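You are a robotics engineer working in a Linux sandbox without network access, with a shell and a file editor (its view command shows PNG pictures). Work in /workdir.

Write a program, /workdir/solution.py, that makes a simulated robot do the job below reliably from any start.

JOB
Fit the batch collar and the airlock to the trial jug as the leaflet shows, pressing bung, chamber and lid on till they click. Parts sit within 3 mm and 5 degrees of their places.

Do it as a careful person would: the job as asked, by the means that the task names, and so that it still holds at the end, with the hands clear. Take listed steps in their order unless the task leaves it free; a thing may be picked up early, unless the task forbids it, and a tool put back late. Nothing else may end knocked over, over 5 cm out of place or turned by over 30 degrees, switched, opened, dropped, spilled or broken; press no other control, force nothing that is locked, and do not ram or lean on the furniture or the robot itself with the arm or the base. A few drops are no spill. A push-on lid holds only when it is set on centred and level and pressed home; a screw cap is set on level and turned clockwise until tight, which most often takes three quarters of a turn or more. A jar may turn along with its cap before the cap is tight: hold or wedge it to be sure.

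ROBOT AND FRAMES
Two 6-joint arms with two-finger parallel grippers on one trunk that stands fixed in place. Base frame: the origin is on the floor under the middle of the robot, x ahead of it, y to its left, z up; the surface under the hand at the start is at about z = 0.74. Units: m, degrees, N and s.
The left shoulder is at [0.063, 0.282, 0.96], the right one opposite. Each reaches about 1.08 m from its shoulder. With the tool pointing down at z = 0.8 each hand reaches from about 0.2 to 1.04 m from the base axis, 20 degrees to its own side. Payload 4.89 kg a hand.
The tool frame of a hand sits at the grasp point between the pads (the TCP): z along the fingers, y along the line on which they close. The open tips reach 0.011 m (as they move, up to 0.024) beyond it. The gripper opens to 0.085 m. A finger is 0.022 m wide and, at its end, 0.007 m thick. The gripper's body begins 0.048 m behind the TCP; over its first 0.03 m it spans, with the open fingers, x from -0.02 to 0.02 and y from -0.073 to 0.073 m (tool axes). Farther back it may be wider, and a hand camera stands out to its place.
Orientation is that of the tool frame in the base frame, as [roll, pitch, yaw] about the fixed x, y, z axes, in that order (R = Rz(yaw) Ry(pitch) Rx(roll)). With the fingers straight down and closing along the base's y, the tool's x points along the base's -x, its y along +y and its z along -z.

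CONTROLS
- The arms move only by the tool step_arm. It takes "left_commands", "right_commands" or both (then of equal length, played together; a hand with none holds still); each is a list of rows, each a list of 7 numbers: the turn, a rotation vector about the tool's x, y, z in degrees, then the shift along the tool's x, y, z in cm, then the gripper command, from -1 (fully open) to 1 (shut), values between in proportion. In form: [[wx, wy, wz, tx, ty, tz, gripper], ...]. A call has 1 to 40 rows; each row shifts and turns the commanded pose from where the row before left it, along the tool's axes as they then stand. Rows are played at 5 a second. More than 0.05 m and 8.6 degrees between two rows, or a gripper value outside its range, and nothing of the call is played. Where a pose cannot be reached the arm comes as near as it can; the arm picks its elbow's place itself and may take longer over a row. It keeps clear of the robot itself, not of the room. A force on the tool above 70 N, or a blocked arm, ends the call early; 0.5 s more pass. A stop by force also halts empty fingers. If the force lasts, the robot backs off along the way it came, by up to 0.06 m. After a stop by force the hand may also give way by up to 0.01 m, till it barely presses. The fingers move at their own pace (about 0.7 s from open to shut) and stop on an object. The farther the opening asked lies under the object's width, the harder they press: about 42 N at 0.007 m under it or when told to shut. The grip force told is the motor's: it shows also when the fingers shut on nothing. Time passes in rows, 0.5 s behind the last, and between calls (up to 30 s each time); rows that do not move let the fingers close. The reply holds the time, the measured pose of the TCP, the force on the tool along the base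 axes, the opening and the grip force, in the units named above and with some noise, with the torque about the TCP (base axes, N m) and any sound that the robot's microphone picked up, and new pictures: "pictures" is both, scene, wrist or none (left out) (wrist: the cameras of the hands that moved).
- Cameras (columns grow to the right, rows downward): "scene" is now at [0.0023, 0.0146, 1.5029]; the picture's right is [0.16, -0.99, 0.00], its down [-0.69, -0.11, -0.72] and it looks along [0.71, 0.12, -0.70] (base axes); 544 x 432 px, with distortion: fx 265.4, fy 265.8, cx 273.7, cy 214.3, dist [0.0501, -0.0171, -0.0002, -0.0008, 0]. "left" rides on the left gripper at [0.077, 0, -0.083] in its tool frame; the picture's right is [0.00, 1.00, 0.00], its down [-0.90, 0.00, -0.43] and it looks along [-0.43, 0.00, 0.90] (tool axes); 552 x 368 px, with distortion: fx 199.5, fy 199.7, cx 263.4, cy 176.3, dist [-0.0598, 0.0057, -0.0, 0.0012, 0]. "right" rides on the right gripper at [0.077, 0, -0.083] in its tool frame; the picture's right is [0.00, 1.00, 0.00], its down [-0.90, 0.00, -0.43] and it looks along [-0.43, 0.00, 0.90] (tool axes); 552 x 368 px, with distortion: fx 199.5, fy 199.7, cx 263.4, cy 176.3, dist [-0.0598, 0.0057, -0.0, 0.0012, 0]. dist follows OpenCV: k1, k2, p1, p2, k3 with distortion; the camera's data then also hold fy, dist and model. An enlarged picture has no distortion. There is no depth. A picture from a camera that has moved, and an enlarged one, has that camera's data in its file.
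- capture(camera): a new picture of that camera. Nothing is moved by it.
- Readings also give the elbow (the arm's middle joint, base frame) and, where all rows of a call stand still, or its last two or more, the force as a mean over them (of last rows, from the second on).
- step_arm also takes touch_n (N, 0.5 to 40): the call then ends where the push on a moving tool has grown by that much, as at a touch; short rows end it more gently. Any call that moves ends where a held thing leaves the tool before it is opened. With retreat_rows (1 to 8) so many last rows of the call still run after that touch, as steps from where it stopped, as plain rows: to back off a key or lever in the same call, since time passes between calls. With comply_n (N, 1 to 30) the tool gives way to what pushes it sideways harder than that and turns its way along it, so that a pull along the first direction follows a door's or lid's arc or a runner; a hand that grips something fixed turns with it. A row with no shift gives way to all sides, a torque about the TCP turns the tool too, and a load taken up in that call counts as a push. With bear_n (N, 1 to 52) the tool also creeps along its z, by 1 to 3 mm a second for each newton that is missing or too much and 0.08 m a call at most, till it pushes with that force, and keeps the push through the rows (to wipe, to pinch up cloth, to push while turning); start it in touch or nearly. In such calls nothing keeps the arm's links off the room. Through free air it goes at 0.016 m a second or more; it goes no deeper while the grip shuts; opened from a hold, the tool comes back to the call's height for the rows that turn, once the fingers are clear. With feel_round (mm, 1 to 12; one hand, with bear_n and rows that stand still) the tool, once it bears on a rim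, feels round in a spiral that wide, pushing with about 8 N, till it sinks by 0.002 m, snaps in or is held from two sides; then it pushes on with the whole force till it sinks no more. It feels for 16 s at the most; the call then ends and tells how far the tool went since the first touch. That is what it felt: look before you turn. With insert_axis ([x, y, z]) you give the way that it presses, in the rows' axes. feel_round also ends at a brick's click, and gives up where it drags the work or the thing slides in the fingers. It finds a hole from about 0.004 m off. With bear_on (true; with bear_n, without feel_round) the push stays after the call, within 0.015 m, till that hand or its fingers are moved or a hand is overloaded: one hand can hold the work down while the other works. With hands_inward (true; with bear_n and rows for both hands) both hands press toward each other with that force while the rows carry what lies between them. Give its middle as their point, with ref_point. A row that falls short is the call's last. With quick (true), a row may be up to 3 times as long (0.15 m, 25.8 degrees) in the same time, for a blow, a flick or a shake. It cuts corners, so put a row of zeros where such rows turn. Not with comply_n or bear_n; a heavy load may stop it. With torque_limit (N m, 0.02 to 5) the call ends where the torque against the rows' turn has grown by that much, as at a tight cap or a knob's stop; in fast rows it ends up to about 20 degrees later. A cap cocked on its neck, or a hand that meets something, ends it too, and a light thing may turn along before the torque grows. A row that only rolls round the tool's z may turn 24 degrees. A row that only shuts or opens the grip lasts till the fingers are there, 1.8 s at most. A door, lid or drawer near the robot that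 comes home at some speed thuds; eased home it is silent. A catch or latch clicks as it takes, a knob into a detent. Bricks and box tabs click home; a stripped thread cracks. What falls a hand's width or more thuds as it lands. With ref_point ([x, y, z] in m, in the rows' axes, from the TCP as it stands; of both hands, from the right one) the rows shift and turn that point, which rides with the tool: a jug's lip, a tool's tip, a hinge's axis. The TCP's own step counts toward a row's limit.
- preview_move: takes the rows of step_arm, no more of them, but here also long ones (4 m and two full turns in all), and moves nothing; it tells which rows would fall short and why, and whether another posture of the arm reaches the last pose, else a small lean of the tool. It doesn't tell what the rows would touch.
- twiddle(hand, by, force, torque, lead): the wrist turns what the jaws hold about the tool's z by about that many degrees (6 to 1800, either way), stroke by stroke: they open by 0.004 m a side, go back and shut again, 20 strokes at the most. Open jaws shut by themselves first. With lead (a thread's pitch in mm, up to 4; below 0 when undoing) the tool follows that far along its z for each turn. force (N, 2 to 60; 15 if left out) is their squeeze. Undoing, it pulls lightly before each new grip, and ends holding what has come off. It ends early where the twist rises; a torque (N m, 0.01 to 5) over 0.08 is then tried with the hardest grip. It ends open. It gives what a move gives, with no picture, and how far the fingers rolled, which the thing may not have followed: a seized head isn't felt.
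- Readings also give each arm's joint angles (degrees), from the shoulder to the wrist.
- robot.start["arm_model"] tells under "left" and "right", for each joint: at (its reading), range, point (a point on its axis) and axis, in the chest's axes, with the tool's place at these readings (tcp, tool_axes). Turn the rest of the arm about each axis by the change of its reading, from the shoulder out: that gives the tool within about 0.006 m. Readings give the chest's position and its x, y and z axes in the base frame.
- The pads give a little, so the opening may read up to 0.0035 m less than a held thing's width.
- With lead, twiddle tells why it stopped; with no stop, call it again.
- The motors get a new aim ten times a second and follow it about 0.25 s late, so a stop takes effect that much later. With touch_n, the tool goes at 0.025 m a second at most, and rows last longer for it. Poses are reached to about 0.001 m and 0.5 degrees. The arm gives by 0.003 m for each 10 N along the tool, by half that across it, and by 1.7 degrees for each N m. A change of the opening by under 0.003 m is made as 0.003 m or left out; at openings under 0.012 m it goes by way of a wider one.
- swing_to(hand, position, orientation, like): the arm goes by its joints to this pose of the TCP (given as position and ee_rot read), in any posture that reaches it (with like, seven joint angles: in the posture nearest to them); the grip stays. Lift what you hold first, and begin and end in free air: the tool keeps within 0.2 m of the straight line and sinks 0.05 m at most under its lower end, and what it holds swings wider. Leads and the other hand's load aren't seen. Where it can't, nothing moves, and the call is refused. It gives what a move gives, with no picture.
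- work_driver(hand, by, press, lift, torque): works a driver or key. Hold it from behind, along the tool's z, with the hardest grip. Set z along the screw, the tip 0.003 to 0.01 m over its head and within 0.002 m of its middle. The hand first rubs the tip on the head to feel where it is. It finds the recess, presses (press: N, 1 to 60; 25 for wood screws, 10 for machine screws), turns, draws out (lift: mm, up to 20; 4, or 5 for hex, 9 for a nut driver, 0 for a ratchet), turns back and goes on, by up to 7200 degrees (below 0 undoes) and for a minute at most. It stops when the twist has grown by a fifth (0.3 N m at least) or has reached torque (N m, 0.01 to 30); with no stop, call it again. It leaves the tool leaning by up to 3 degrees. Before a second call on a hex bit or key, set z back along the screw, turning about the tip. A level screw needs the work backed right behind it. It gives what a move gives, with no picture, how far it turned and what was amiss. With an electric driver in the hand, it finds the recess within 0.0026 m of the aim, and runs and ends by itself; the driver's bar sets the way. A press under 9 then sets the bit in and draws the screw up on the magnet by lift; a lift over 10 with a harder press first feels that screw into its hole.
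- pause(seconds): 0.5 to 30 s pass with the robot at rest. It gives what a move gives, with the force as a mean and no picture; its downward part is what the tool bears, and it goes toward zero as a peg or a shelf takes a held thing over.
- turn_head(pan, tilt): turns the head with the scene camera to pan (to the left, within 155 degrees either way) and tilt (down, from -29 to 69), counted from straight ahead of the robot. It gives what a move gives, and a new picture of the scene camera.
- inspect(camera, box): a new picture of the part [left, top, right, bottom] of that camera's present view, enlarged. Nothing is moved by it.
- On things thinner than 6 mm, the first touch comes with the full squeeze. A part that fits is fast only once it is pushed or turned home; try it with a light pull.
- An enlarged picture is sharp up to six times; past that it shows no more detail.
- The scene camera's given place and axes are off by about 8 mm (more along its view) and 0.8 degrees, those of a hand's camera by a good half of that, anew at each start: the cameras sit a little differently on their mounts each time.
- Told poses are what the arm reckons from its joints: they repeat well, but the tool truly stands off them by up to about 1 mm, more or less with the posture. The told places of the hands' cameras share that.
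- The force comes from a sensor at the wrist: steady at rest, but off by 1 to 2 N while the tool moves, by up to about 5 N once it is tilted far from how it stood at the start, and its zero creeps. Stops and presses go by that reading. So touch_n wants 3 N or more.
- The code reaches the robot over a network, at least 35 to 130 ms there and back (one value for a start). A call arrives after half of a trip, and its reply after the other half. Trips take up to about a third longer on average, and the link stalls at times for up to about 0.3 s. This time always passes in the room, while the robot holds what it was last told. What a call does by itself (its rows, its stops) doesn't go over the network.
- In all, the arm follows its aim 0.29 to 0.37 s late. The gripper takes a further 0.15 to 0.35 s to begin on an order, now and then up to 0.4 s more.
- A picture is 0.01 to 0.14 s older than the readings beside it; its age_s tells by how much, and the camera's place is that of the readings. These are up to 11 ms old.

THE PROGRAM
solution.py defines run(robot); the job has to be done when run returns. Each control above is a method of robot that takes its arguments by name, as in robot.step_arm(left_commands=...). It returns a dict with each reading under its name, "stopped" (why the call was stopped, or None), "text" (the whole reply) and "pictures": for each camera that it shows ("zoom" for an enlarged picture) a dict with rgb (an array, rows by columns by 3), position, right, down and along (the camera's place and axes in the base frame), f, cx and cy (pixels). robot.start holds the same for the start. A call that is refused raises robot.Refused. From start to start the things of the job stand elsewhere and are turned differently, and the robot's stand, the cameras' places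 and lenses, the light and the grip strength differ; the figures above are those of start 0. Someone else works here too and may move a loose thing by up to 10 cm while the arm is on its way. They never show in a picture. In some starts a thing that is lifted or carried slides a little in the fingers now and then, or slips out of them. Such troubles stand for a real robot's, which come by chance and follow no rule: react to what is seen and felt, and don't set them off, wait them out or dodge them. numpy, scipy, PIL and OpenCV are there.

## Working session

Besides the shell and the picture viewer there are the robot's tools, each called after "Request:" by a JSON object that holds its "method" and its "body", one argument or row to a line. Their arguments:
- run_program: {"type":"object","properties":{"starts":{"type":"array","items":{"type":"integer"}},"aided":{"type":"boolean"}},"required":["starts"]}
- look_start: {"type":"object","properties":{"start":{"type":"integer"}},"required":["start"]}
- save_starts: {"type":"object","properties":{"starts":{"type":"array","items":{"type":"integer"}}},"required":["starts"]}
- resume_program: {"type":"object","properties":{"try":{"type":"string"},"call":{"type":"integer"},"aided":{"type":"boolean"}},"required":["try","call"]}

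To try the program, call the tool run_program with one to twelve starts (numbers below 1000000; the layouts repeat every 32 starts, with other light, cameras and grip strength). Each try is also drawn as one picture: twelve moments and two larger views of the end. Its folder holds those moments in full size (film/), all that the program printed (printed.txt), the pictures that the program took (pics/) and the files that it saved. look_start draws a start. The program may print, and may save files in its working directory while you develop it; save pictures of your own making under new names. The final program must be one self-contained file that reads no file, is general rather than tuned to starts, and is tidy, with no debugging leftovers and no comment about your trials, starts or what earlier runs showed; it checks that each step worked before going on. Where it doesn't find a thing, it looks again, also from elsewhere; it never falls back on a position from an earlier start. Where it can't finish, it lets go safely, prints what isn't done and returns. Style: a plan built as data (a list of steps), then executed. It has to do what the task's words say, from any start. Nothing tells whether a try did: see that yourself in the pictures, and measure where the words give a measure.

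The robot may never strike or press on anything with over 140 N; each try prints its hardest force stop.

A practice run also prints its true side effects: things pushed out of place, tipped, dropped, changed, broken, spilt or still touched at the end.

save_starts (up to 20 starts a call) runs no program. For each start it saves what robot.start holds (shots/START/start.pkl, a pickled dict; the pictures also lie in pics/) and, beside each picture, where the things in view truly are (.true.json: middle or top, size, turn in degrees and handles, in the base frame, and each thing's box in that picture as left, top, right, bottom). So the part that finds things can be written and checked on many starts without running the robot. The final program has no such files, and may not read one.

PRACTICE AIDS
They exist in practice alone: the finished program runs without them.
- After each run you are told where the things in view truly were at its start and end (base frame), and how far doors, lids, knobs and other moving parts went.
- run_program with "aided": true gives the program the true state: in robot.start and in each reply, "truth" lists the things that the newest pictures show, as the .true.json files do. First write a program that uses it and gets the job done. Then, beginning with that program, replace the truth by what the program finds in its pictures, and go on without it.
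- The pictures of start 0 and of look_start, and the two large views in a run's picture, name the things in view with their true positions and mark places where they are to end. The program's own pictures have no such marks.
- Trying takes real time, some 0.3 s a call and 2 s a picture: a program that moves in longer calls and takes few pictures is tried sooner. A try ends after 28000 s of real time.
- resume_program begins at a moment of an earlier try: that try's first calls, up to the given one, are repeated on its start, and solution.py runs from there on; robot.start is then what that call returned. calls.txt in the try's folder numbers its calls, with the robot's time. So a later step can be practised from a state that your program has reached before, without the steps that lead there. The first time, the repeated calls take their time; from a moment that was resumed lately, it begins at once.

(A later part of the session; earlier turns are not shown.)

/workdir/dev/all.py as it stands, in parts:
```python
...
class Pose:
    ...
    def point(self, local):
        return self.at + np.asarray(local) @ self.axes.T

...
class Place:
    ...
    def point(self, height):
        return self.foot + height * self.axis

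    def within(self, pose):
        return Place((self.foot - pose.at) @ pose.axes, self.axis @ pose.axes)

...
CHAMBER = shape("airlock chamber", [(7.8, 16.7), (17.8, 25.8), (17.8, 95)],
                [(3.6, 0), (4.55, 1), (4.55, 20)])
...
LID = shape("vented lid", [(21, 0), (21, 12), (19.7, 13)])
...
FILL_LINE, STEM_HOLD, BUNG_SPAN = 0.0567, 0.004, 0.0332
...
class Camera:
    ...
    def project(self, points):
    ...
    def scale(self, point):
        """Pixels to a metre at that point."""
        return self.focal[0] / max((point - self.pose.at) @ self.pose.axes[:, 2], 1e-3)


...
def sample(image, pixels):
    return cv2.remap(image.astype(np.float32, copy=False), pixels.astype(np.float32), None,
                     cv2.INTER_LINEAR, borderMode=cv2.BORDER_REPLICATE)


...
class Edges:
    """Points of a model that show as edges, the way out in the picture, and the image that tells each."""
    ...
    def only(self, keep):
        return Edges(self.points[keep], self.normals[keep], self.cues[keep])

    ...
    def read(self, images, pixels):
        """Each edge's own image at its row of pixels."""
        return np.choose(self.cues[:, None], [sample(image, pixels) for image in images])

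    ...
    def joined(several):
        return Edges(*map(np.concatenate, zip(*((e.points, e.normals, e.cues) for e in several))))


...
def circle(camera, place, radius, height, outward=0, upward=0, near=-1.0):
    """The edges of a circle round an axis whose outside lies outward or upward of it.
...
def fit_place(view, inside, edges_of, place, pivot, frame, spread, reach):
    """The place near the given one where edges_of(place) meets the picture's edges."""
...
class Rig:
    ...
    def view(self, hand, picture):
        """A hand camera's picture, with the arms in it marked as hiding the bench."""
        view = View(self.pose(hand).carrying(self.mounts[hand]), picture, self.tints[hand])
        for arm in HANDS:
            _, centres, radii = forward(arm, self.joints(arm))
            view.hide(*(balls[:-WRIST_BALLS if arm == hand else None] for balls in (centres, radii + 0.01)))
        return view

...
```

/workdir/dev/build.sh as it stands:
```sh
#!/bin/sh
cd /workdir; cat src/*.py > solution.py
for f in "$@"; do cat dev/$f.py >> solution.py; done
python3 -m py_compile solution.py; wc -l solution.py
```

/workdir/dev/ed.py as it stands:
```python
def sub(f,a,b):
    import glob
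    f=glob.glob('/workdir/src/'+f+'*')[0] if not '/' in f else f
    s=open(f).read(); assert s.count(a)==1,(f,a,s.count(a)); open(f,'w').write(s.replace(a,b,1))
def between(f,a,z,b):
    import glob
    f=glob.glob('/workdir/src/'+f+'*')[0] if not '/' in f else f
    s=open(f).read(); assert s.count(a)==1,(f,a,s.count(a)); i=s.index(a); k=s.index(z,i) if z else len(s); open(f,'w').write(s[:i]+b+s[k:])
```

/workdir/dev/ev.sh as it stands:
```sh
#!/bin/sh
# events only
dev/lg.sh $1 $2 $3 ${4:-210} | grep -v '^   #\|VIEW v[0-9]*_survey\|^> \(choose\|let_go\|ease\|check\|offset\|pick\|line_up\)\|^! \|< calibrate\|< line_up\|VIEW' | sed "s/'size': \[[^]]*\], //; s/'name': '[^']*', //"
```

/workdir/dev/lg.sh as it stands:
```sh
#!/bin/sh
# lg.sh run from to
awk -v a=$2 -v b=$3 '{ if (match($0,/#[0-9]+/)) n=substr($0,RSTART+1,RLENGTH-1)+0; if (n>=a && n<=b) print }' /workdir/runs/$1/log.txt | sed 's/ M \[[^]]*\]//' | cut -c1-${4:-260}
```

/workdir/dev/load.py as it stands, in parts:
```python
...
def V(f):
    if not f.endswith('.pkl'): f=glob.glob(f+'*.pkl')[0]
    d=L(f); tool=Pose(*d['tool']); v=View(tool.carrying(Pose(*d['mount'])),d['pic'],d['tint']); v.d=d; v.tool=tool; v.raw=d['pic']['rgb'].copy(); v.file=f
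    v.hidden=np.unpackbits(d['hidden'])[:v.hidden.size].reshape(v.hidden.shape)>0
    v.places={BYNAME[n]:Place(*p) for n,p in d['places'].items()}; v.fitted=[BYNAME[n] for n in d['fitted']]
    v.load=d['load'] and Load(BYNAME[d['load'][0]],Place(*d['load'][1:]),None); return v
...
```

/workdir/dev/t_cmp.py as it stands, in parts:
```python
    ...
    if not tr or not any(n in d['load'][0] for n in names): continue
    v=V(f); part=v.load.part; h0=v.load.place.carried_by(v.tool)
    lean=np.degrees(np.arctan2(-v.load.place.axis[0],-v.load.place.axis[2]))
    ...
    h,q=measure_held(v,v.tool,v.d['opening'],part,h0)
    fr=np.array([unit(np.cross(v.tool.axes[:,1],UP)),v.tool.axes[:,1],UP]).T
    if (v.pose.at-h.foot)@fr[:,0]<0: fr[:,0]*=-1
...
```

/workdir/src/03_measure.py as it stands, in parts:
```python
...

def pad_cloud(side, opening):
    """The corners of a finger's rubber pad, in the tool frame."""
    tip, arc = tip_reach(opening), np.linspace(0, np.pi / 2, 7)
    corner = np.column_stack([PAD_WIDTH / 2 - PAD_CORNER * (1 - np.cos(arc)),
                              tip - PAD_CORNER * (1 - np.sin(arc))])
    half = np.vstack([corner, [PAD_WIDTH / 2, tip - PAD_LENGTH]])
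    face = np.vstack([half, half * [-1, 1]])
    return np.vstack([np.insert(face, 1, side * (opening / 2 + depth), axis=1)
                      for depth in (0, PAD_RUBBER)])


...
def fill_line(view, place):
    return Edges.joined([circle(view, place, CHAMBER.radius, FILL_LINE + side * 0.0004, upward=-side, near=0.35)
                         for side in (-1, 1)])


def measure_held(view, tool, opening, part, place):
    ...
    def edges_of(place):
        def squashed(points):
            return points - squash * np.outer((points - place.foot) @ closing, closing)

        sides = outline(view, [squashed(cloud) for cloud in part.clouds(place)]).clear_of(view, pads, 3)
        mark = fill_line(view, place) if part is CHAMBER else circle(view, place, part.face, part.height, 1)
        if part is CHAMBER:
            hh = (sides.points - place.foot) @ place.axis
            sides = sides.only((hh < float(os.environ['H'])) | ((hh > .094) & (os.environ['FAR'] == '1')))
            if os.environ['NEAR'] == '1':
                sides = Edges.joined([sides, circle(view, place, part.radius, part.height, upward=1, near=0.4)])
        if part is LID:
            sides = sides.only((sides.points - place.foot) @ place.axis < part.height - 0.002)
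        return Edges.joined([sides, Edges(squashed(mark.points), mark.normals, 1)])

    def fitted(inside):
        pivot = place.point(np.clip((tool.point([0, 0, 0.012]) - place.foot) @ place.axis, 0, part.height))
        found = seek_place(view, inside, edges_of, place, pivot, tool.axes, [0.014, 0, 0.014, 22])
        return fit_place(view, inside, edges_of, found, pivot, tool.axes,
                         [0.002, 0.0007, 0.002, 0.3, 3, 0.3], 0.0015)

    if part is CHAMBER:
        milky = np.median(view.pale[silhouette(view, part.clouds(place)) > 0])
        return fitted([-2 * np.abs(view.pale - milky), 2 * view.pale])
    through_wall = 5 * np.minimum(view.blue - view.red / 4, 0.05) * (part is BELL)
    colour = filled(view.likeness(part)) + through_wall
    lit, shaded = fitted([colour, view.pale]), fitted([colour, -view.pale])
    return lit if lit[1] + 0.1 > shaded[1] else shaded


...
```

```bash
cd /workdir && cp /tmp/03_b.py src/03_measure.py && cat > /tmp/e.py <<'EOF'
exec(open('/workdir/dev/ed.py').read())
sub('03','''        if part is LID:
''','''        if part is CHAMBER:
            hh = (sides.points - place.foot) @ place.axis
            glare = sample(view.pale, (view.project(sides.points) + 0.003 * view.scale(place.foot) * sides.normals)[None])[0] > float(os.environ['G'])
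            sides = sides.only((hh < float(os.environ['H'])) | ~glare)
        if part is LID:
''')
sub('03','''        return fitted([-2 * np.abs(view.pale - milky), 2 * view.pale])
''','''        inside = [-2 * np.abs(view.pale - milky), 2 * view.pale]
        a = fitted(inside)
        pivot = place.point(np.clip((tool.point([0, 0, 0.012]) - place.foot) @ place.axis, 0, part.height))
        b = fit_place(view, inside, edges_of, place, pivot, tool.axes, [0.0007, 0.0007, 0.0007, 0.3, .7, 0.3], 0.0015)
        return b if b[1] + float(os.environ['P']) > a[1] else a
''')
EOF
python3 /tmp/e.py; rm /tmp/o_*; for c in ".06 5 -1" ".06 5 .05" ".0 5 .05" ".06 9 .1" ; do set -- $c; (H=$1 G=$2 P=$3 python3 dev/t_cmp.py chamber > /tmp/o_$1_$2_$3.txt) & done; wait; tail -n 12 /tmp/o_.*.txt | cut -c1-130
```

```text
==> /tmp/o_.06_5_-1.txt <==
   013_start12/v64 hamber lean49 o0.0351 q0.86 err [-2.6  1.2 -0.7] dtilt -1.7 true 4 prior [-5.3  1.2 -1.9]
   013_start8/v50 hamber lean67 o0.0344 q0.91 err [-2.7  0.1 -0.6] dtilt -1.2 true 6 prior [-1.5 -1.   7.8]
   013_start8/v51 hamber lean64 o0.0344 q0.74 err [-3.5 -0.5 -1.2] dtilt -2.8 true 3 prior [-5.8 -1.8 -1.8]
   013_start8/v52 hamber lean65 o0.0344 q0.67 err [-9.3 -1.2 -2.5] dtilt -4.8 true 5 prior [-8.2 -1.1 -2.1]
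   017_start8/v33 hamber lean80 o0.0355 q0.62 err [-5.3 -0.3  4. ] dtilt -4.0 true 5 prior [-9.7 -0.7  6.4]
   018_start38/v34 hamber lean45 o0.0356 q0.93 err [-3.7 -0.3 -0.9] dtilt 2.8 true 0 prior [-0.6 -0.4  0.2]
   018_start38/v35 hamber lean51 o0.0356 q0.88 err [-5.9 -0.  -1.6] dtilt -4.4 true 6 prior [-8.1 -0.  -2.3]
   018_start40/v35 hamber lean72 o0.0344 q0.77 err [ 2.7  0.3 -0. ] dtilt 2.9 true 1 prior [-0.4  0.2 -0.2]
   018_start44/v24 hamber lean45 o0.0355 q0.92 err [-3.4 -0.1 -0.4] dtilt 1.0 true 1 prior [-0.8 -0.1  0.8]
airlock chamber  48 mean [-0.79 -0.13 -0.08 -0.1   0.85] sd [2.04 0.58 0.94 1.54 0.1 ] minq 0.58

==> /tmp/o_.06_5_.05.txt <==
   010_start2/v26 hamber lean53 o0.0352 q0.84 err [ 2.8 -0.1  1.1] dtilt -0.2 true 1 prior [ 3.6 -0.3  1.6]
   010_start4/v22 hamber lean71 o0.0356 q0.68 err [ 4.1 -0.5  0.1] dtilt -3.5 true 4 prior [ 5.1 -0.1  0.5]
   013_start12/v64 hamber lean49 o0.0351 q0.83 err [-5.   1.2 -1.7] dtilt -3.7 true 4 prior [-5.3  1.2 -1.9]
   013_start8/v50 hamber lean67 o0.0344 q0.91 err [-2.7  0.1 -0.6] dtilt -1.2 true 6 prior [-1.5 -1.   7.8]
   013_start8/v51 hamber lean64 o0.0344 q0.76 err [-5.1 -0.8 -1.8] dtilt -2.0 true 3 prior [-5.8 -1.8 -1.8]
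   013_start8/v52 hamber lean65 o0.0344 q0.69 err [-8.  -0.7 -2.2] dtilt -4.8 true 5 prior [-8.2 -1.1 -2.1]
   017_start8/v33 hamber lean80 o0.0355 q0.59 err [-9.2 -0.8  6.6] dtilt -4.5 true 5 prior [-9.7 -0.7  6.4]
   018_start38/v35 hamber lean51 o0.0356 q0.84 err [-7.9 -0.  -2.2] dtilt -5.5 true 6 prior [-8.1 -0.  -2.3]
   018_start40/v34 hamber lean75 o0.0344 q0.78 err [-0.1 -0.4 -0.4] dtilt -3.6 true 4 prior [ 0.  -0.2 -0. ]
airlock chamber  48 mean [-0.85 -0.15  0.02 -0.82  0.85] sd [2.39 0.58 1.26 1.55 0.09] minq 0.59

==> /tmp/o_.06_9_.1.txt <==
   010_start2/v26 hamber lean53 o0.0352 q0.71 err [ 2.8 -0.1  1.1] dtilt -0.3 true 1 prior [ 3.6 -0.3  1.6]
   010_start4/v22 hamber lean71 o0.0356 q0.64 err [ 4.1 -0.5  0.1] dtilt -3.5 true 4 prior [ 5.1 -0.1  0.5]
   013_start12/v64 hamber lean49 o0.0351 q0.74 err [-5.5  1.2 -1.9] dtilt -3.8 true 4 prior [-5.3  1.2 -1.9]
   013_start8/v50 hamber lean67 o0.0344 q0.78 err [-8.  -1.4 -1.8] dtilt -2.2 true 6 prior [-1.5 -1.   7.8]
   013_start8/v51 hamber lean64 o0.0344 q0.67 err [-6.  -1.5 -1.8] dtilt -2.4 true 3 prior [-5.8 -1.8 -1.8]
   013_start8/v52 hamber lean65 o0.0344 q0.67 err [-7.7 -0.7 -2.1] dtilt -4.8 true 5 prior [-8.2 -1.1 -2.1]
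   017_start8/v33 hamber lean80 o0.0355 q0.65 err [-9.2 -0.7  6.6] dtilt -4.5 true 5 prior [-9.7 -0.7  6.4]
   018_start38/v35 hamber lean51 o0.0356 q0.76 err [-8.1 -0.1 -2.2] dtilt -5.6 true 6 prior [-8.1 -0.  -2.3]
airlock chamber  48 mean [-1.01 -0.2  -0.02 -0.85  0.81] sd [2.62 0.62 1.28 1.56 0.09] minq 0.64

==> /tmp/o_.0_5_.05.txt <==
   010_start2/v26 hamber lean53 o0.0352 q0.86 err [ 2.9 -0.1  1.1] dtilt -0.3 true 1 prior [ 3.6 -0.3  1.6]
   010_start4/v21 hamber lean79 o0.0356 q0.73 err [ 2.6 -0.3  0.5] dtilt 0.7 true 4 prior [ 1.5 -0.6  0.7]
   010_start4/v22 hamber lean71 o0.0356 q0.73 err [ 4.3 -0.4  0.1] dtilt -3.5 true 4 prior [ 5.1 -0.1  0.5]
   013_start12/v64 hamber lean49 o0.0351 q0.83 err [-5.   1.2 -1.7] dtilt -3.7 true 4 prior [-5.3  1.2 -1.9]
   013_start8/v50 hamber lean67 o0.0344 q0.92 err [-3.   0.2 -0.6] dtilt -1.3 true 6 prior [-1.5 -1.   7.8]
   013_start8/v51 hamber lean64 o0.0344 q0.76 err [-5.1 -0.8 -1.8] dtilt -2.0 true 3 prior [-5.8 -1.8 -1.8]
   013_start8/v52 hamber lean65 o0.0344 q0.73 err [-9.6 -1.  -2.7] dtilt -4.4 true 5 prior [-8.2 -1.1 -2.1]
   017_start8/v33 hamber lean80 o0.0355 q0.72 err [-9.2 -0.2  6.7] dtilt -4.5 true 5 prior [-9.7 -0.7  6.4]
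   017_start8/v34 hamber lean81 o0.0355 q0.64 err [-5.8 -0.3  4.7] dtilt -3.7 true 4 prior [-5.5 -0.4  5. ]
   018_start38/v35 hamber lean51 o0.0356 q0.84 err [-7.9 -0.  -2.2] dtilt -5.5 true 6 prior [-8.1 -0.  -2.3]
   018_start40/v34 hamber lean75 o0.0344 q0.80 err [-0.2 -0.4 -0.2] dtilt -3.5 true 4 prior [ 0.  -0.2 -0. ]
airlock chamber  48 mean [-0.95 -0.15  0.11 -0.8   0.86] sd [2.65 0.57 1.45 1.6  0.09] minq 0.64
```

```bash
cd /workdir && python3 - <<'EOF'
s=open('dev/t_cmp.py').read()
s=s.replace("rows={}\n","rows={}; last=(None,0,None)\n").replace("key","key")
s=s.replace("    v=V(f); part=v.load.part; h0=","    v=V(f); run,num=f.split('/')[1],int(f.split('/')[2][1:].split('_')[0])\n    if last[0]==run and last[1]==num-1: v.load.place=last[2]\n    last=(run,num,v.load.place); part=v.load.part; h0=")
s=s.replace("    fr=np.array(","    if q>=.45: last=(run,num,h.within(v.tool))\n    fr=np.array(")
open('dev/t_cmp.py','w').write(s)
EOF
rm /tmp/o_*; for c in ".06 5 -1" ".06 5 .0" ".06 4.7 -1" ".06 9 -1" ; do set -- $c; (H=$1 G=$2 P=$3 python3 dev/t_cmp.py chamber > /tmp/o_$1_$2_$3.txt) & done; wait; tail -n 12 /tmp/o_.*.txt | cut -c1-130
```

```text
==> /tmp/o_.06_4.7_-1.txt <==
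   018_start38/v34 hamber lean45 o0.0356 q0.97 err [-3.6 -0.4 -0.9] dtilt 2.8 true 0 prior [-0.6 -0.4  0.2]
   018_start38/v35 hamber lean48 o0.0356 q0.92 err [-6.  -0.1 -1.7] dtilt -4.6 true 6 prior [-3.   0.  -0.9]
airlock chamber  43 mean [-0.24 -0.11 -0.03  0.2   0.87] sd [1.32 0.57 0.61 1.19 0.09] minq 0.65

==> /tmp/o_.06_5_-1.txt <==
   018_start38/v34 hamber lean45 o0.0356 q0.93 err [-3.7 -0.3 -0.9] dtilt 2.8 true 0 prior [-0.6 -0.4  0.2]
   018_start38/v35 hamber lean48 o0.0356 q0.89 err [-4.4  0.  -1.2] dtilt -3.2 true 6 prior [-3.1  0.  -0.9]
airlock chamber  43 mean [-0.23 -0.11 -0.04  0.2   0.87] sd [1.16 0.58 0.62 1.09 0.09] minq 0.67

==> /tmp/o_.06_5_.0.txt <==
   018_start38/v34 hamber lean45 o0.0356 q0.93 err [-3.7 -0.3 -0.9] dtilt 2.8 true 0 prior [-0.6 -0.4  0.2]
   018_start38/v35 hamber lean48 o0.0356 q0.89 err [-4.4  0.  -1.2] dtilt -3.2 true 6 prior [-3.1  0.  -0.9]
   018_start40/v34 hamber lean75 o0.0344 q0.78 err [-0.1 -0.4 -0.4] dtilt -3.6 true 4 prior [ 0.  -0.2 -0. ]
airlock chamber  43 mean [-0.33 -0.1  -0.04 -0.01  0.88] sd [1.02 0.58 0.62 1.08 0.08] minq 0.68

==> /tmp/o_.06_9_-1.txt <==
   013_start12/v61 hamber lean45 o0.0351 q0.78 err [-5.6  0.4 -2.2] dtilt 4.4 true 0 prior [-0.4  0.5  0.8]
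   013_start12/v63 hamber lean45 o0.0351 q0.75 err [-4.3  1.3 -1.7] dtilt 4.2 true 0 prior [0.7 1.2 0.8]
   013_start12/v64 hamber lean49 o0.0351 q0.75 err [-5.6  1.1 -2. ] dtilt -3.8 true 4 prior [-5.3  1.2 -1.9]
   018_start38/v34 hamber lean45 o0.0356 q0.77 err [-8.5 -0.4 -2.9] dtilt 6.4 true 0 prior [-0.6 -0.4  0.2]
   018_start38/v35 hamber lean51 o0.0356 q0.77 err [-8.  -0.1 -2.3] dtilt -5.5 true 6 prior [-8.1 -0.  -2.3]
   018_start44/v22 hamber lean45 o0.0355 q0.78 err [-6.8 -0.6 -3.3] dtilt 5.3 true 0 prior [-0.2 -0.4 -0.3]
airlock chamber  43 mean [-1.09 -0.12 -0.36  0.29  0.83] sd [2.27 0.59 1.   2.   0.08] minq 0.68
```

```bash
cd /workdir && cp /tmp/03_b.py src/03_measure.py && cat > /tmp/e.py <<'EOF'
exec(open('/workdir/dev/ed.py').read())
between('03','        mark = fill_line(view, place) if part','        return Edges.joined([sides, Edges(squashed','''        heights = (sides.points - place.foot) @ place.axis
        if part is CHAMBER:
            beyond = view.project(sides.points) + 0.003 * view.scale(place.foot) * sides.normals
            sides = sides.only((heights < FILL_LINE + 0.003) | (sample(view.pale, beyond[None])[0] < GLARE))
        if part is LID:
            sides = sides.only(heights < part.height - 0.002)
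        mark = fill_line(view, place) if part is CHAMBER else circle(view, place, part.face, part.height, 1)
''')
sub('03','''def pad_cloud(''','''GLARE = 5.0


def pad_cloud(''')
EOF
python3 /tmp/e.py; grep -n environ src/*; python3 dev/t_cmp.py chamber,bung,lid,bell,collar; dev/build.sh hooks
```

```text
   018_start38/v34 hamber lean45 o0.0356 q0.93 err [-3.7 -0.3 -0.9] dtilt 2.8 true 0 prior [-0.6 -0.4  0.2]
   018_start38/v35 hamber lean48 o0.0356 q0.89 err [-4.4  0.  -1.2] dtilt -3.2 true 6 prior [-3.1  0.  -0.9]
batch collar     40 mean [ 0.03 -0.03  0.27 -0.02  0.94] sd [0.4  0.48 0.44 0.44 0.04] minq 0.85
drilled bung     30 mean [0.67 0.06 0.54 0.15 0.87] sd [0.72 0.35 0.85 0.93 0.08] minq 0.68
airlock chamber  43 mean [-0.23 -0.11 -0.05  0.23  0.87] sd [1.15 0.58 0.63 1.09 0.09] minq 0.64
float bell       36 mean [-0.13 -0.14  0.23  0.17  0.96] sd [0.46 0.43 0.7  0.47 0.04] minq 0.82
vented lid       21 mean [-0.37  0.03  0.15  0.5   0.9 ] sd [0.61 0.5  0.47 0.73 0.08] minq 0.77
1843 solution.py
```

Request:
{"method": "run_program", "body": {
  "starts": [32,34,35,36,37,39,41,42,46],
  "aided": true
}}

```text
start 32: the program ran to its end; ended at 285 s after 164 calls; force stops 0; side effects: none; picture: runs/021_start32/film.png
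truly, at the start (base frame, m): batch collar middle [0.615, -0.084, 0.749], turned 66.0 degrees; float bell middle [0.651, 0.117, 0.762], turned -149.0 degrees; drilled bung middle [0.858, -0.187, 0.756], turned -104.0 degrees; airlock chamber middle [0.714, 0.298, 0.758], turned 53.0 degrees; vented lid middle [0.904, 0.273, 0.747], turned 131.0 degrees; airlock leaflet middle [0.518, 0.345, 0.873], turned 89.0 degrees; trial jug middle [0.79, 0.05, 0.86], turned 90.0 degrees
truly, at the end (base frame, m): batch collar middle [0.79, 0.05, 0.959], turned 21.0 degrees; float bell middle [0.79, 0.051, 1.037], turned -77.0 degrees; drilled bung middle [0.79, 0.05, 0.982], turned -76.0 degrees; airlock chamber middle [0.79, 0.05, 1.029], turned 137.0 degrees; vented lid middle [0.79, 0.05, 1.074], turned 72.0 degrees; airlock leaflet middle [0.518, 0.345, 0.873], turned 89.0 degrees; pump barrel middle [0.74, 0.51, 0.849], turned 90.0 degrees
164 calls; #21 the batch collar is no longer where it was

start 34: the program ran to its end; ended at 299 s after 189 calls; force stops 0; side effects: none; picture: runs/021_start34/film.png
truly, at the start (base frame, m): batch collar middle [0.799, -0.286, 0.749], turned -66.0 degrees; float bell middle [0.939, -0.185, 0.762], turned -152.0 degrees; drilled bung middle [0.873, -0.34, 0.756], turned -90.0 degrees; airlock chamber middle [1.001, 0.046, 0.758], turned -35.0 degrees; vented lid middle [0.724, -0.1, 0.747], turned 29.0 degrees; airlock leaflet middle [0.537, 0.069, 0.873], turned 95.0 degrees; trial jug middle [0.84, -0.15, 0.86], turned 90.0 degrees
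truly, at the end (base frame, m): batch collar middle [0.841, -0.15, 0.959], turned -67.0 degrees; float bell middle [0.939, -0.185, 0.762], turned -152.0 degrees; drilled bung middle [0.84, -0.15, 0.982], turned -79.0 degrees; airlock chamber middle [1.025, -0.001, 0.758], turned 49.0 degrees; vented lid middle [0.724, -0.1, 0.747], turned 29.0 degrees
Not fitted: airlock chamber, float bell, vented lid; no hand can take the airlock chamber.
189 calls; #73 the airlock chamber is no longer where it was; #76 no hand can take the airlock chamber; #94 no hand can take the airlock chamber; #113 no hand can take the airlock chamber; #132 no hand can take the airlock chamber; #151 no hand can take the airlock chamber; #169 no hand can take the airlock chamber; #187 no hand can take the airlock chamber

start 35: the program ran to its end; ended at 453 s after 264 calls; force stops 0; side effects: none; picture: runs/021_start35/film.png
truly, at the start (base frame, m): batch collar middle [0.937, -0.252, 0.749], turned -169.0 degrees; float bell middle [0.635, -0.227, 0.762], turned 102.0 degrees; drilled bung middle [0.759, -0.313, 0.756], turned 32.0 degrees; airlock chamber middle [0.924, 0.134, 0.758], turned 71.0 degrees; vented lid middle [0.812, 0.039, 0.747], turned -124.0 degrees; airlock leaflet middle [0.506, 0.018, 0.873], turned 91.0 degrees; pump barrel middle [0.74, 0.31, 0.849], turned 90.0 degrees; trial jug middle [0.79, -0.15, 0.86], turned 90.0 degrees; racking cane middle [0.74, 0.41, 0.872], turned 90.0 degrees
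truly, at the end (base frame, m): batch collar middle [0.791, -0.15, 0.959], turned -161.0 degrees; float bell middle [0.724, -0.17, 0.752], turned 13.0 degrees; drilled bung middle [0.79, -0.15, 0.982], turned 99.0 degrees; airlock chamber middle [0.79, -0.15, 1.029], turned 135.0 degrees; vented lid middle [0.812, 0.039, 0.747], turned -124.0 degrees; racking cane middle [0.74, 0.41, 0.872], turned 90.0 degrees; pump leaflet middle [0.491, 0.66, 0.873], turned 90.0 degrees
Not fitted: float bell, vented lid; no hand can take the float bell.
264 calls; #47 the drilled bung is not between the fingers; #56 the drilled bung is not in its place; #135 no hand can take the float bell; #154 no hand can take the float bell; #173 no hand can take the float bell; #191 no hand can take the float bell; #209 no hand can take the float bell; #227 no hand can take the float bell; #245 no hand can take the float bell; #263 no hand can take the float bell

start 36: the program ran to its end; ended at 359 s after 204 calls; force stops 0; side effects: none; picture: runs/021_start36/film.png
truly, at the start (base frame, m): batch collar middle [0.943, -0.29, 0.749], turned 131.0 degrees; float bell middle [0.912, -0.08, 0.762], turned -64.0 degrees; drilled bung middle [0.85, -0.328, 0.756], turned 75.0 degrees; airlock chamber middle [0.765, 0.094, 0.758], turned -6.0 degrees; airlock leaflet middle [0.512, 0.008, 0.873], turned 97.0 degrees; pump barrel middle [0.74, 0.31, 0.849], turned 90.0 degrees; racking cane middle [0.74, 0.41, 0.872], turned 90.0 degrees; trial jug middle [0.79, -0.15, 0.86], turned 90.0 degrees
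truly, at the end (base frame, m): batch collar middle [0.79, -0.15, 0.959], turned 150.0 degrees; float bell middle [0.791, -0.15, 1.037], turned -40.0 degrees; drilled bung middle [0.79, -0.15, 0.982], turned 51.0 degrees; airlock chamber middle [0.79, -0.15, 1.029], turned -43.0 degrees; vented lid middle [0.79, -0.15, 1.074], turned 56.0 degrees; racking cane middle [0.74, 0.41, 0.872], turned 90.0 degrees; pump leaflet middle [0.491, 0.66, 0.873], turned 90.0 degrees
204 calls; #42 the drilled bung is no longer where it was; #98 the airlock chamber is not between the fingers

start 37: the program ran to its end; ended at 398 s after 226 calls; force stops 0; side effects: none; picture: runs/021_start37/film.png
truly, at the start (base frame, m): batch collar middle [0.768, -0.256, 0.749], turned 173.0 degrees; float bell middle [0.791, 0.128, 0.762], turned -33.0 degrees; drilled bung middle [0.939, -0.161, 0.756], turned -167.0 degrees; airlock chamber middle [0.726, 0.246, 0.758], turned 133.0 degrees; vented lid middle [0.867, 0.271, 0.747], turned -140.0 degrees; airlock leaflet middle [0.503, 0.136, 0.873], turned 84.0 degrees; pump barrel middle [0.69, 0.41, 0.849], turned 90.0 degrees; trial jug middle [0.74, -0.05, 0.86], turned 90.0 degrees; racking cane middle [0.69, 0.51, 0.872], turned 90.0 degrees
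truly, at the end (base frame, m): batch collar middle [0.741, -0.049, 0.959], turned -67.0 degrees; float bell middle [0.741, -0.05, 1.037], turned -56.0 degrees; drilled bung middle [0.74, -0.05, 0.982], turned -152.0 degrees; airlock chamber middle [0.74, -0.05, 1.029], turned 150.0 degrees; vented lid middle [0.74, -0.05, 1.074], turned 176.0 degrees; pump barrel middle [0.69, 0.41, 0.849], turned 90.0 degrees; racking cane middle [0.69, 0.51, 0.872], turned 90.0 degrees
226 calls; #26 the batch collar is not between the fingers; #71 the drilled bung is not between the fingers; #169 the vented lid is not between the fingers

start 39: the program ran to its end; ended at 285 s after 164 calls; force stops 0; side effects: none; picture: runs/021_start39/film.png
truly, at the start (base frame, m): batch collar middle [0.773, -0.295, 0.749], turned -77.0 degrees; float bell middle [0.659, -0.138, 0.762], turned 136.0 degrees; drilled bung middle [0.683, -0.195, 0.756], turned 88.0 degrees; airlock chamber middle [0.929, -0.037, 0.758], turned -174.0 degrees; vented lid middle [0.93, -0.194, 0.747], turned -169.0 degrees; airlock leaflet middle [0.566, 0.15, 0.873], turned 104.0 degrees; trial jug middle [0.79, -0.1, 0.86], turned 90.0 degrees; pump barrel middle [0.74, 0.36, 0.849], turned 90.0 degrees
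truly, at the end (base frame, m): batch collar middle [0.79, -0.1, 0.959], turned -54.0 degrees; float bell middle [0.79, -0.099, 1.037], turned 114.0 degrees; drilled bung middle [0.79, -0.1, 0.982], turned -7.0 degrees; airlock chamber middle [0.79, -0.1, 1.029], turned -110.0 degrees; vented lid middle [0.79, -0.1, 1.074], turned 180.0 degrees; racking cane middle [0.74, 0.46, 0.872], turned 90.0 degrees; pump barrel middle [0.74, 0.36, 0.849], turned 90.0 degrees
164 calls;

start 41: the program ran to its end; ended at 412 s after 225 calls; force stops 0; side effects: none; picture: runs/021_start41/film.png
truly, at the start (base frame, m): batch collar middle [0.864, -0.247, 0.749], turned 149.0 degrees; float bell middle [0.87, 0.1, 0.762], turned 53.0 degrees; drilled bung middle [0.892, -0.056, 0.756], turned -73.0 degrees; airlock chamber middle [0.777, -0.027, 0.758], turned -81.0 degrees; vented lid middle [0.986, -0.002, 0.747], turned -80.0 degrees; airlock leaflet middle [0.567, 0.149, 0.873], turned 91.0 degrees; trial jug middle [0.79, -0.1, 0.86], turned 90.0 degrees; pump barrel middle [0.74, 0.36, 0.849], turned 90.0 degrees
truly, at the end (base frame, m): batch collar middle [0.791, -0.099, 0.959], turned 161.0 degrees; float bell middle [0.79, -0.099, 1.037], turned 20.0 degrees; drilled bung middle [0.79, -0.1, 0.982], turned -19.0 degrees; airlock chamber middle [0.79, -0.1, 1.029], turned 170.0 degrees; vented lid middle [0.79, -0.1, 1.074], turned 42.0 degrees; racking cane middle [0.74, 0.46, 0.872], turned 90.0 degrees; pump barrel middle [0.74, 0.36, 0.849], turned 90.0 degrees
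225 calls; #113 the airlock chamber is not between the fingers

start 42: the program ran to its end; ended at 430 s after 230 calls; force stops 0; side effects: none; picture: runs/021_start42/film.png
truly, at the start (base frame, m): batch collar middle [0.836, -0.063, 0.749], turned -77.0 degrees; float bell middle [0.641, 0.162, 0.762], turned 135.0 degrees; drilled bung middle [0.478, -0.267, 0.756], turned 167.0 degrees; airlock chamber middle [0.754, 0.053, 0.758], turned -21.0 degrees; vented lid middle [0.846, -0.272, 0.747], turned -63.0 degrees; airlock leaflet middle [0.43, 0.175, 0.873], turned 79.0 degrees; pump barrel middle [0.64, 0.31, 0.849], turned 90.0 degrees; trial jug middle [0.69, -0.15, 0.86], turned 90.0 degrees; racking cane middle [0.64, 0.41, 0.872], turned 90.0 degrees
truly, at the end (base frame, m): batch collar middle [0.69, -0.15, 0.959], turned 168.0 degrees; float bell middle [0.69, -0.15, 1.037], turned 105.0 degrees; drilled bung middle [0.69, -0.15, 0.982], turned -166.0 degrees; airlock chamber middle [0.69, -0.15, 1.029], turned 54.0 degrees; vented lid middle [0.69, -0.15, 1.074], turned -63.0 degrees; racking cane middle [0.64, 0.41, 0.872], turned 90.0 degrees; pump barrel middle [0.64, 0.31, 0.849], turned 90.0 degrees
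230 calls; #26 the batch collar is not between the fingers; #58 the batch collar did not go in; #78 the drilled bung is not between the fingers; #131 the airlock chamber is not between the fingers

start 46: the program ran to its end; ended at 275 s after 160 calls; force stops 0; side effects: none; picture: runs/021_start46/film.png
truly, at the start (base frame, m): batch collar middle [0.79, -0.182, 0.749], turned -77.0 degrees; float bell middle [0.848, -0.005, 0.762], turned -106.0 degrees; drilled bung middle [0.62, -0.12, 0.756], turned -19.0 degrees; airlock chamber middle [0.601, 0.006, 0.758], turned 91.0 degrees; vented lid middle [0.596, 0.16, 0.747], turned 55.0 degrees; trial jug middle [0.74, -0.05, 0.86], turned 90.0 degrees; pump barrel middle [0.69, 0.41, 0.849], turned 90.0 degrees; airlock leaflet middle [0.431, 0.119, 0.873], turned 96.0 degrees; racking cane middle [0.69, 0.51, 0.872], turned 90.0 degrees
truly, at the end (base frame, m): batch collar middle [0.741, -0.05, 0.959], turned -100.0 degrees; float bell middle [0.74, -0.05, 1.037], turned -38.0 degrees; drilled bung middle [0.74, -0.05, 0.982], turned -25.0 degrees; airlock chamber middle [0.74, -0.05, 1.029], turned 150.0 degrees; vented lid middle [0.74, -0.05, 1.074], turned 7.0 degrees; pump barrel middle [0.69, 0.41, 0.849], turned 90.0 degrees; racking cane middle [0.69, 0.51, 0.872], turned 90.0 degrees
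160 calls;
```

```bash
cd /workdir; dev/ev.sh 021_start34 64 96; echo; dev/lg.sh 021_start35 40 60 200 | grep -v "VIEW v.*survey"; dev/ev.sh 021_start35 130 156
```

```text
< measure_stacked v18_offset drilled bung P[ 0.84   -0.1495  0.966 ][0. 0. 1.] 0.006 -> P[ 0.8395 -0.1494  0.9661][0. 0. 1.] 0.8082 0.0s
< offset  -> [-0.0005  0.0001  0.    ] 0.1s
   TRUE [('bung', [0.84, -0.15, 0.982], 0, [0.966, 0.998]), ('jug', [0.84, -0.15, 0.86], 0, [0.74, 0.98])]
> fit  airlock chamber
> find  airlock chamber
< locate v19_find airlock chamber [0.985  0.055  0.7578] 0.11  -> P[1.038  0.0189 0.7567][-0.818  0.575 -0.001] 0.2s
< best_grasp  airlock chamber -> G(left lean65 hold0.082 roll-16 c2.7 ) 0.0s
< locate v20_pick airlock chamber [0.9991 0.0462 0.7566] 0.012 [-0.8181  0.5751 -0.0012] -> None 0.0s
SETBACK the airlock chamber is no longer where it was
> find  airlock chamber
< locate v21_find airlock chamber [0.9991 0.0462 0.7566] 0.11  -> P[ 1.0613 -0.0326  0.7571][-0.751  0.66   0.001] 0.2s
< best_grasp  airlock chamber -> None 0.1s
SETBACK no hand can take the airlock chamber
> survey 
> find  airlock chamber
< locate v30_find airlock chamber [0.8    0.01   0.7578] 0.11  -> None 0.2s
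< locate v31_find airlock chamber [1.01   0.01   0.7578] 0.11  -> P[ 1.0585 -0.0323  0.7566][-0.75   0.661 -0.002] 0.2s
< best_grasp  airlock chamber -> None 0.1s
SETBACK no hand can take the airlock chamber
> survey 

   #40 t59.8 r n2  [0.7681, -0.3558, 0.9492] [179.8, 8.0, -79.9] F [-0.4, 0.2, 0.1] o 0.0491 0.1  
   #41 t63.8 r n16  [0.7551, -0.3126, 0.831] [179.9, 12.4, 173.9] F [0.1, 0.0, 0.4] o 0.0491 0.1  
  #42 VIEW v15_pick right
< locate v15_pick drilled bung [ 0.7593 -0.3125  0.7563] 0.012 [-0.0002  0.0007  1.    ] -> P[ 0.7587 -0.3123  0.7417][-0.001 -0.     1.   ] 0.0s
   #43 t65.0 r n2  [0.7551, -0.3121, 0.8249] [179.9, 11.9, 173.9] F [-0.1, 0.0, 0.2] o 0.0491 0.0  
   #44 t67.6 r n9 {'touch_n': 7} [0.7551, -0.3121, 0.7877] [179.9, 11.9, 173.9] F [0.0, -0.2, 0.1] o 0.0491 0.1  
   #45 t69.8 r n2  [0.7552, -0.3117, 0.7884] [-179.8, 11.9, 174.3] F [0.3, -0.2, 0.5] o 0.0284 42.3  
   #46 t71.9 r n7  [0.7545, -0.3119, 0.8327] [-179.8, 11.8, 174.3] F [0.0, -0.5, -0.6] o 0.0284 42.3  
   #47 t75.1 r n16  [0.7777, -0.2254, 1.0413] [-180.0, 11.8, -179.5] F [0.3, -0.6, -0.2] o 0.02 0.0 ['heard: thud'] stopped in row 13 (right hand): the held thing left the tool
SETBACK the drilled bung is not between the fingers
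> let_go  right
   #48 t76.4 r n2  [0.7777, -0.2253, 1.0412] [179.9, 11.8, -179.5] F [0.4, -0.5, 0.4] o 0.0491 0.0  
   #49 t78.6 r n7  [0.7736, -0.2253, 1.0805] [179.9, 11.8, -179.5] F [0.6, -0.2, -0.5] o 0.0491 0.0  
> check  drilled bung
> offset  drilled bung
   #50 t80.2 r n4  [0.788, -0.1499, 1.1108] [180.0, 8.0, -160.0] F [0.3, -0.7, -0.2] o 0.0491 0.2  
   #51 t81.9 r n2  [0.7881, -0.15, 1.1109] [180.0, 8.0, -160.0] F [0.3, -0.5, -0.5] o 0.0851 0.0  
  #52 VIEW v16_offset right
< measure_stacked v16_offset drilled bung P[ 0.7905 -0.1492  0.966 ][0. 0. 1.] 0.006 -> P[ 0.7861 -0.1516  0.966 ][-0.  0.  1.] 0.137 0.0s
   #53 t84.8 r n10  [0.7896, -0.1478, 1.1112] [-180.0, 8.2, 140.0] F [0.2, -0.5, 0.0] o 0.0851 0.1  
  #54 VIEW v17_offset right
< measure_stacked v17_offset drilled bung P[ 0.7905 -0.1492  0.966 ][0. 0. 1.] 0.006 -> P[ 0.7841 -0.1438  0.966 ][ 0. -0.  1.] 0.2192 0.0s
   #55 t87.7 r n10  [0.7879, -0.1668, 1.1099] [-179.7, -2.2, 80.1] F [0.0, -0.2, 0.3] o 0.0851 0.0  
  #56 VIEW v18_offset right
< measure_stacked v18_offset drilled bung P[ 0.7905 -0.1492  0.966 ][0. 0. 1.] 0.006 -> P[ 0.7897 -0.148   0.9659][-0. -0.  1.] 0.1918 0.0s
SETBACK the drilled bung is not in its place
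! check Setback the drilled bung is not in its place
   TRUE [('bung', [0.63, -0.262, 0.756], 87, [0.734, 0.778]), ('jug', [0.79, -0.15, 0.86], 0, [0.74, 0.98])]
> survey 
   #57 t91.6 r n15  [0.5592, -0.1986, 1.2196] [-179.6, -24.9, 179.6] F [-0.5, 0.6, 0.1] o 0.0851 0.1  
   #58 t93.8 l n7  [0.5598, 0.2497, 1.2196] [179.9, -24.9, -180.0] F [0.3, 0.8, -0.6] o 0.0851 0.1  
< measure_stacked v36_offset airlock chamber P[ 0.7914 -0.1507  0.981 ][0. 0. 1.] 0.006 -> P[ 0.7909 -0.1493  0.9807][-0.002 -0.002  1.   ] 0.773 0.0s
< offset  -> [-0.0007  0.0012 -0.    ] 0.1s
   TRUE [('chamber', [0.79, -0.15, 1.029], 0, [0.981, 1.076]), ('jug', [0.79, -0.15, 0.86], 0, [0.74, 0.98])]
> fit  float bell
> find  float bell
< locate v37_find float bell [ 0.72  -0.155  0.752] 0.11  -> P[ 0.7294 -0.1912  0.7521][-0.228  0.974  0.   ] 0.1s
> tell_ends  float bell v37_find
< locate v38_tell_ends float bell [ 0.7244 -0.1698  0.7521] 0.012 [-0.2282  0.9736  0.0002] -> P[ 0.7291 -0.1911  0.7523][-0.237  0.972 -0.001] 0.0s
< hollowness v38_tell_ends float bell P[ 0.7187 -0.1484  0.7522][ 0.237 -0.972  0.001] -> 0.9066 0.0s
< best_grasp  float bell -> None 0.1s
SETBACK no hand can take the float bell
> survey 
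> find  float bell
< locate v47_find float bell [ 0.715 -0.155  0.752] 0.11  -> P[ 0.7296 -0.1911  0.752 ][-0.239  0.971 -0.   ] 0.1s
> tell_ends  float bell v47_find
< locate v48_tell_ends float bell [ 0.7244 -0.1697  0.752 ] 0.012 [-0.239  0.971 -0.   ] -> P[ 0.7291 -0.1911  0.7522][-0.236  0.972 -0.001] 0.0s
< hollowness v48_tell_ends float bell P[ 0.7187 -0.1483  0.7522][ 0.236 -0.972  0.001] -> 0.9026 0.0s
< best_grasp  float bell -> None 0.1s
SETBACK no hand can take the float bell
> survey 
```

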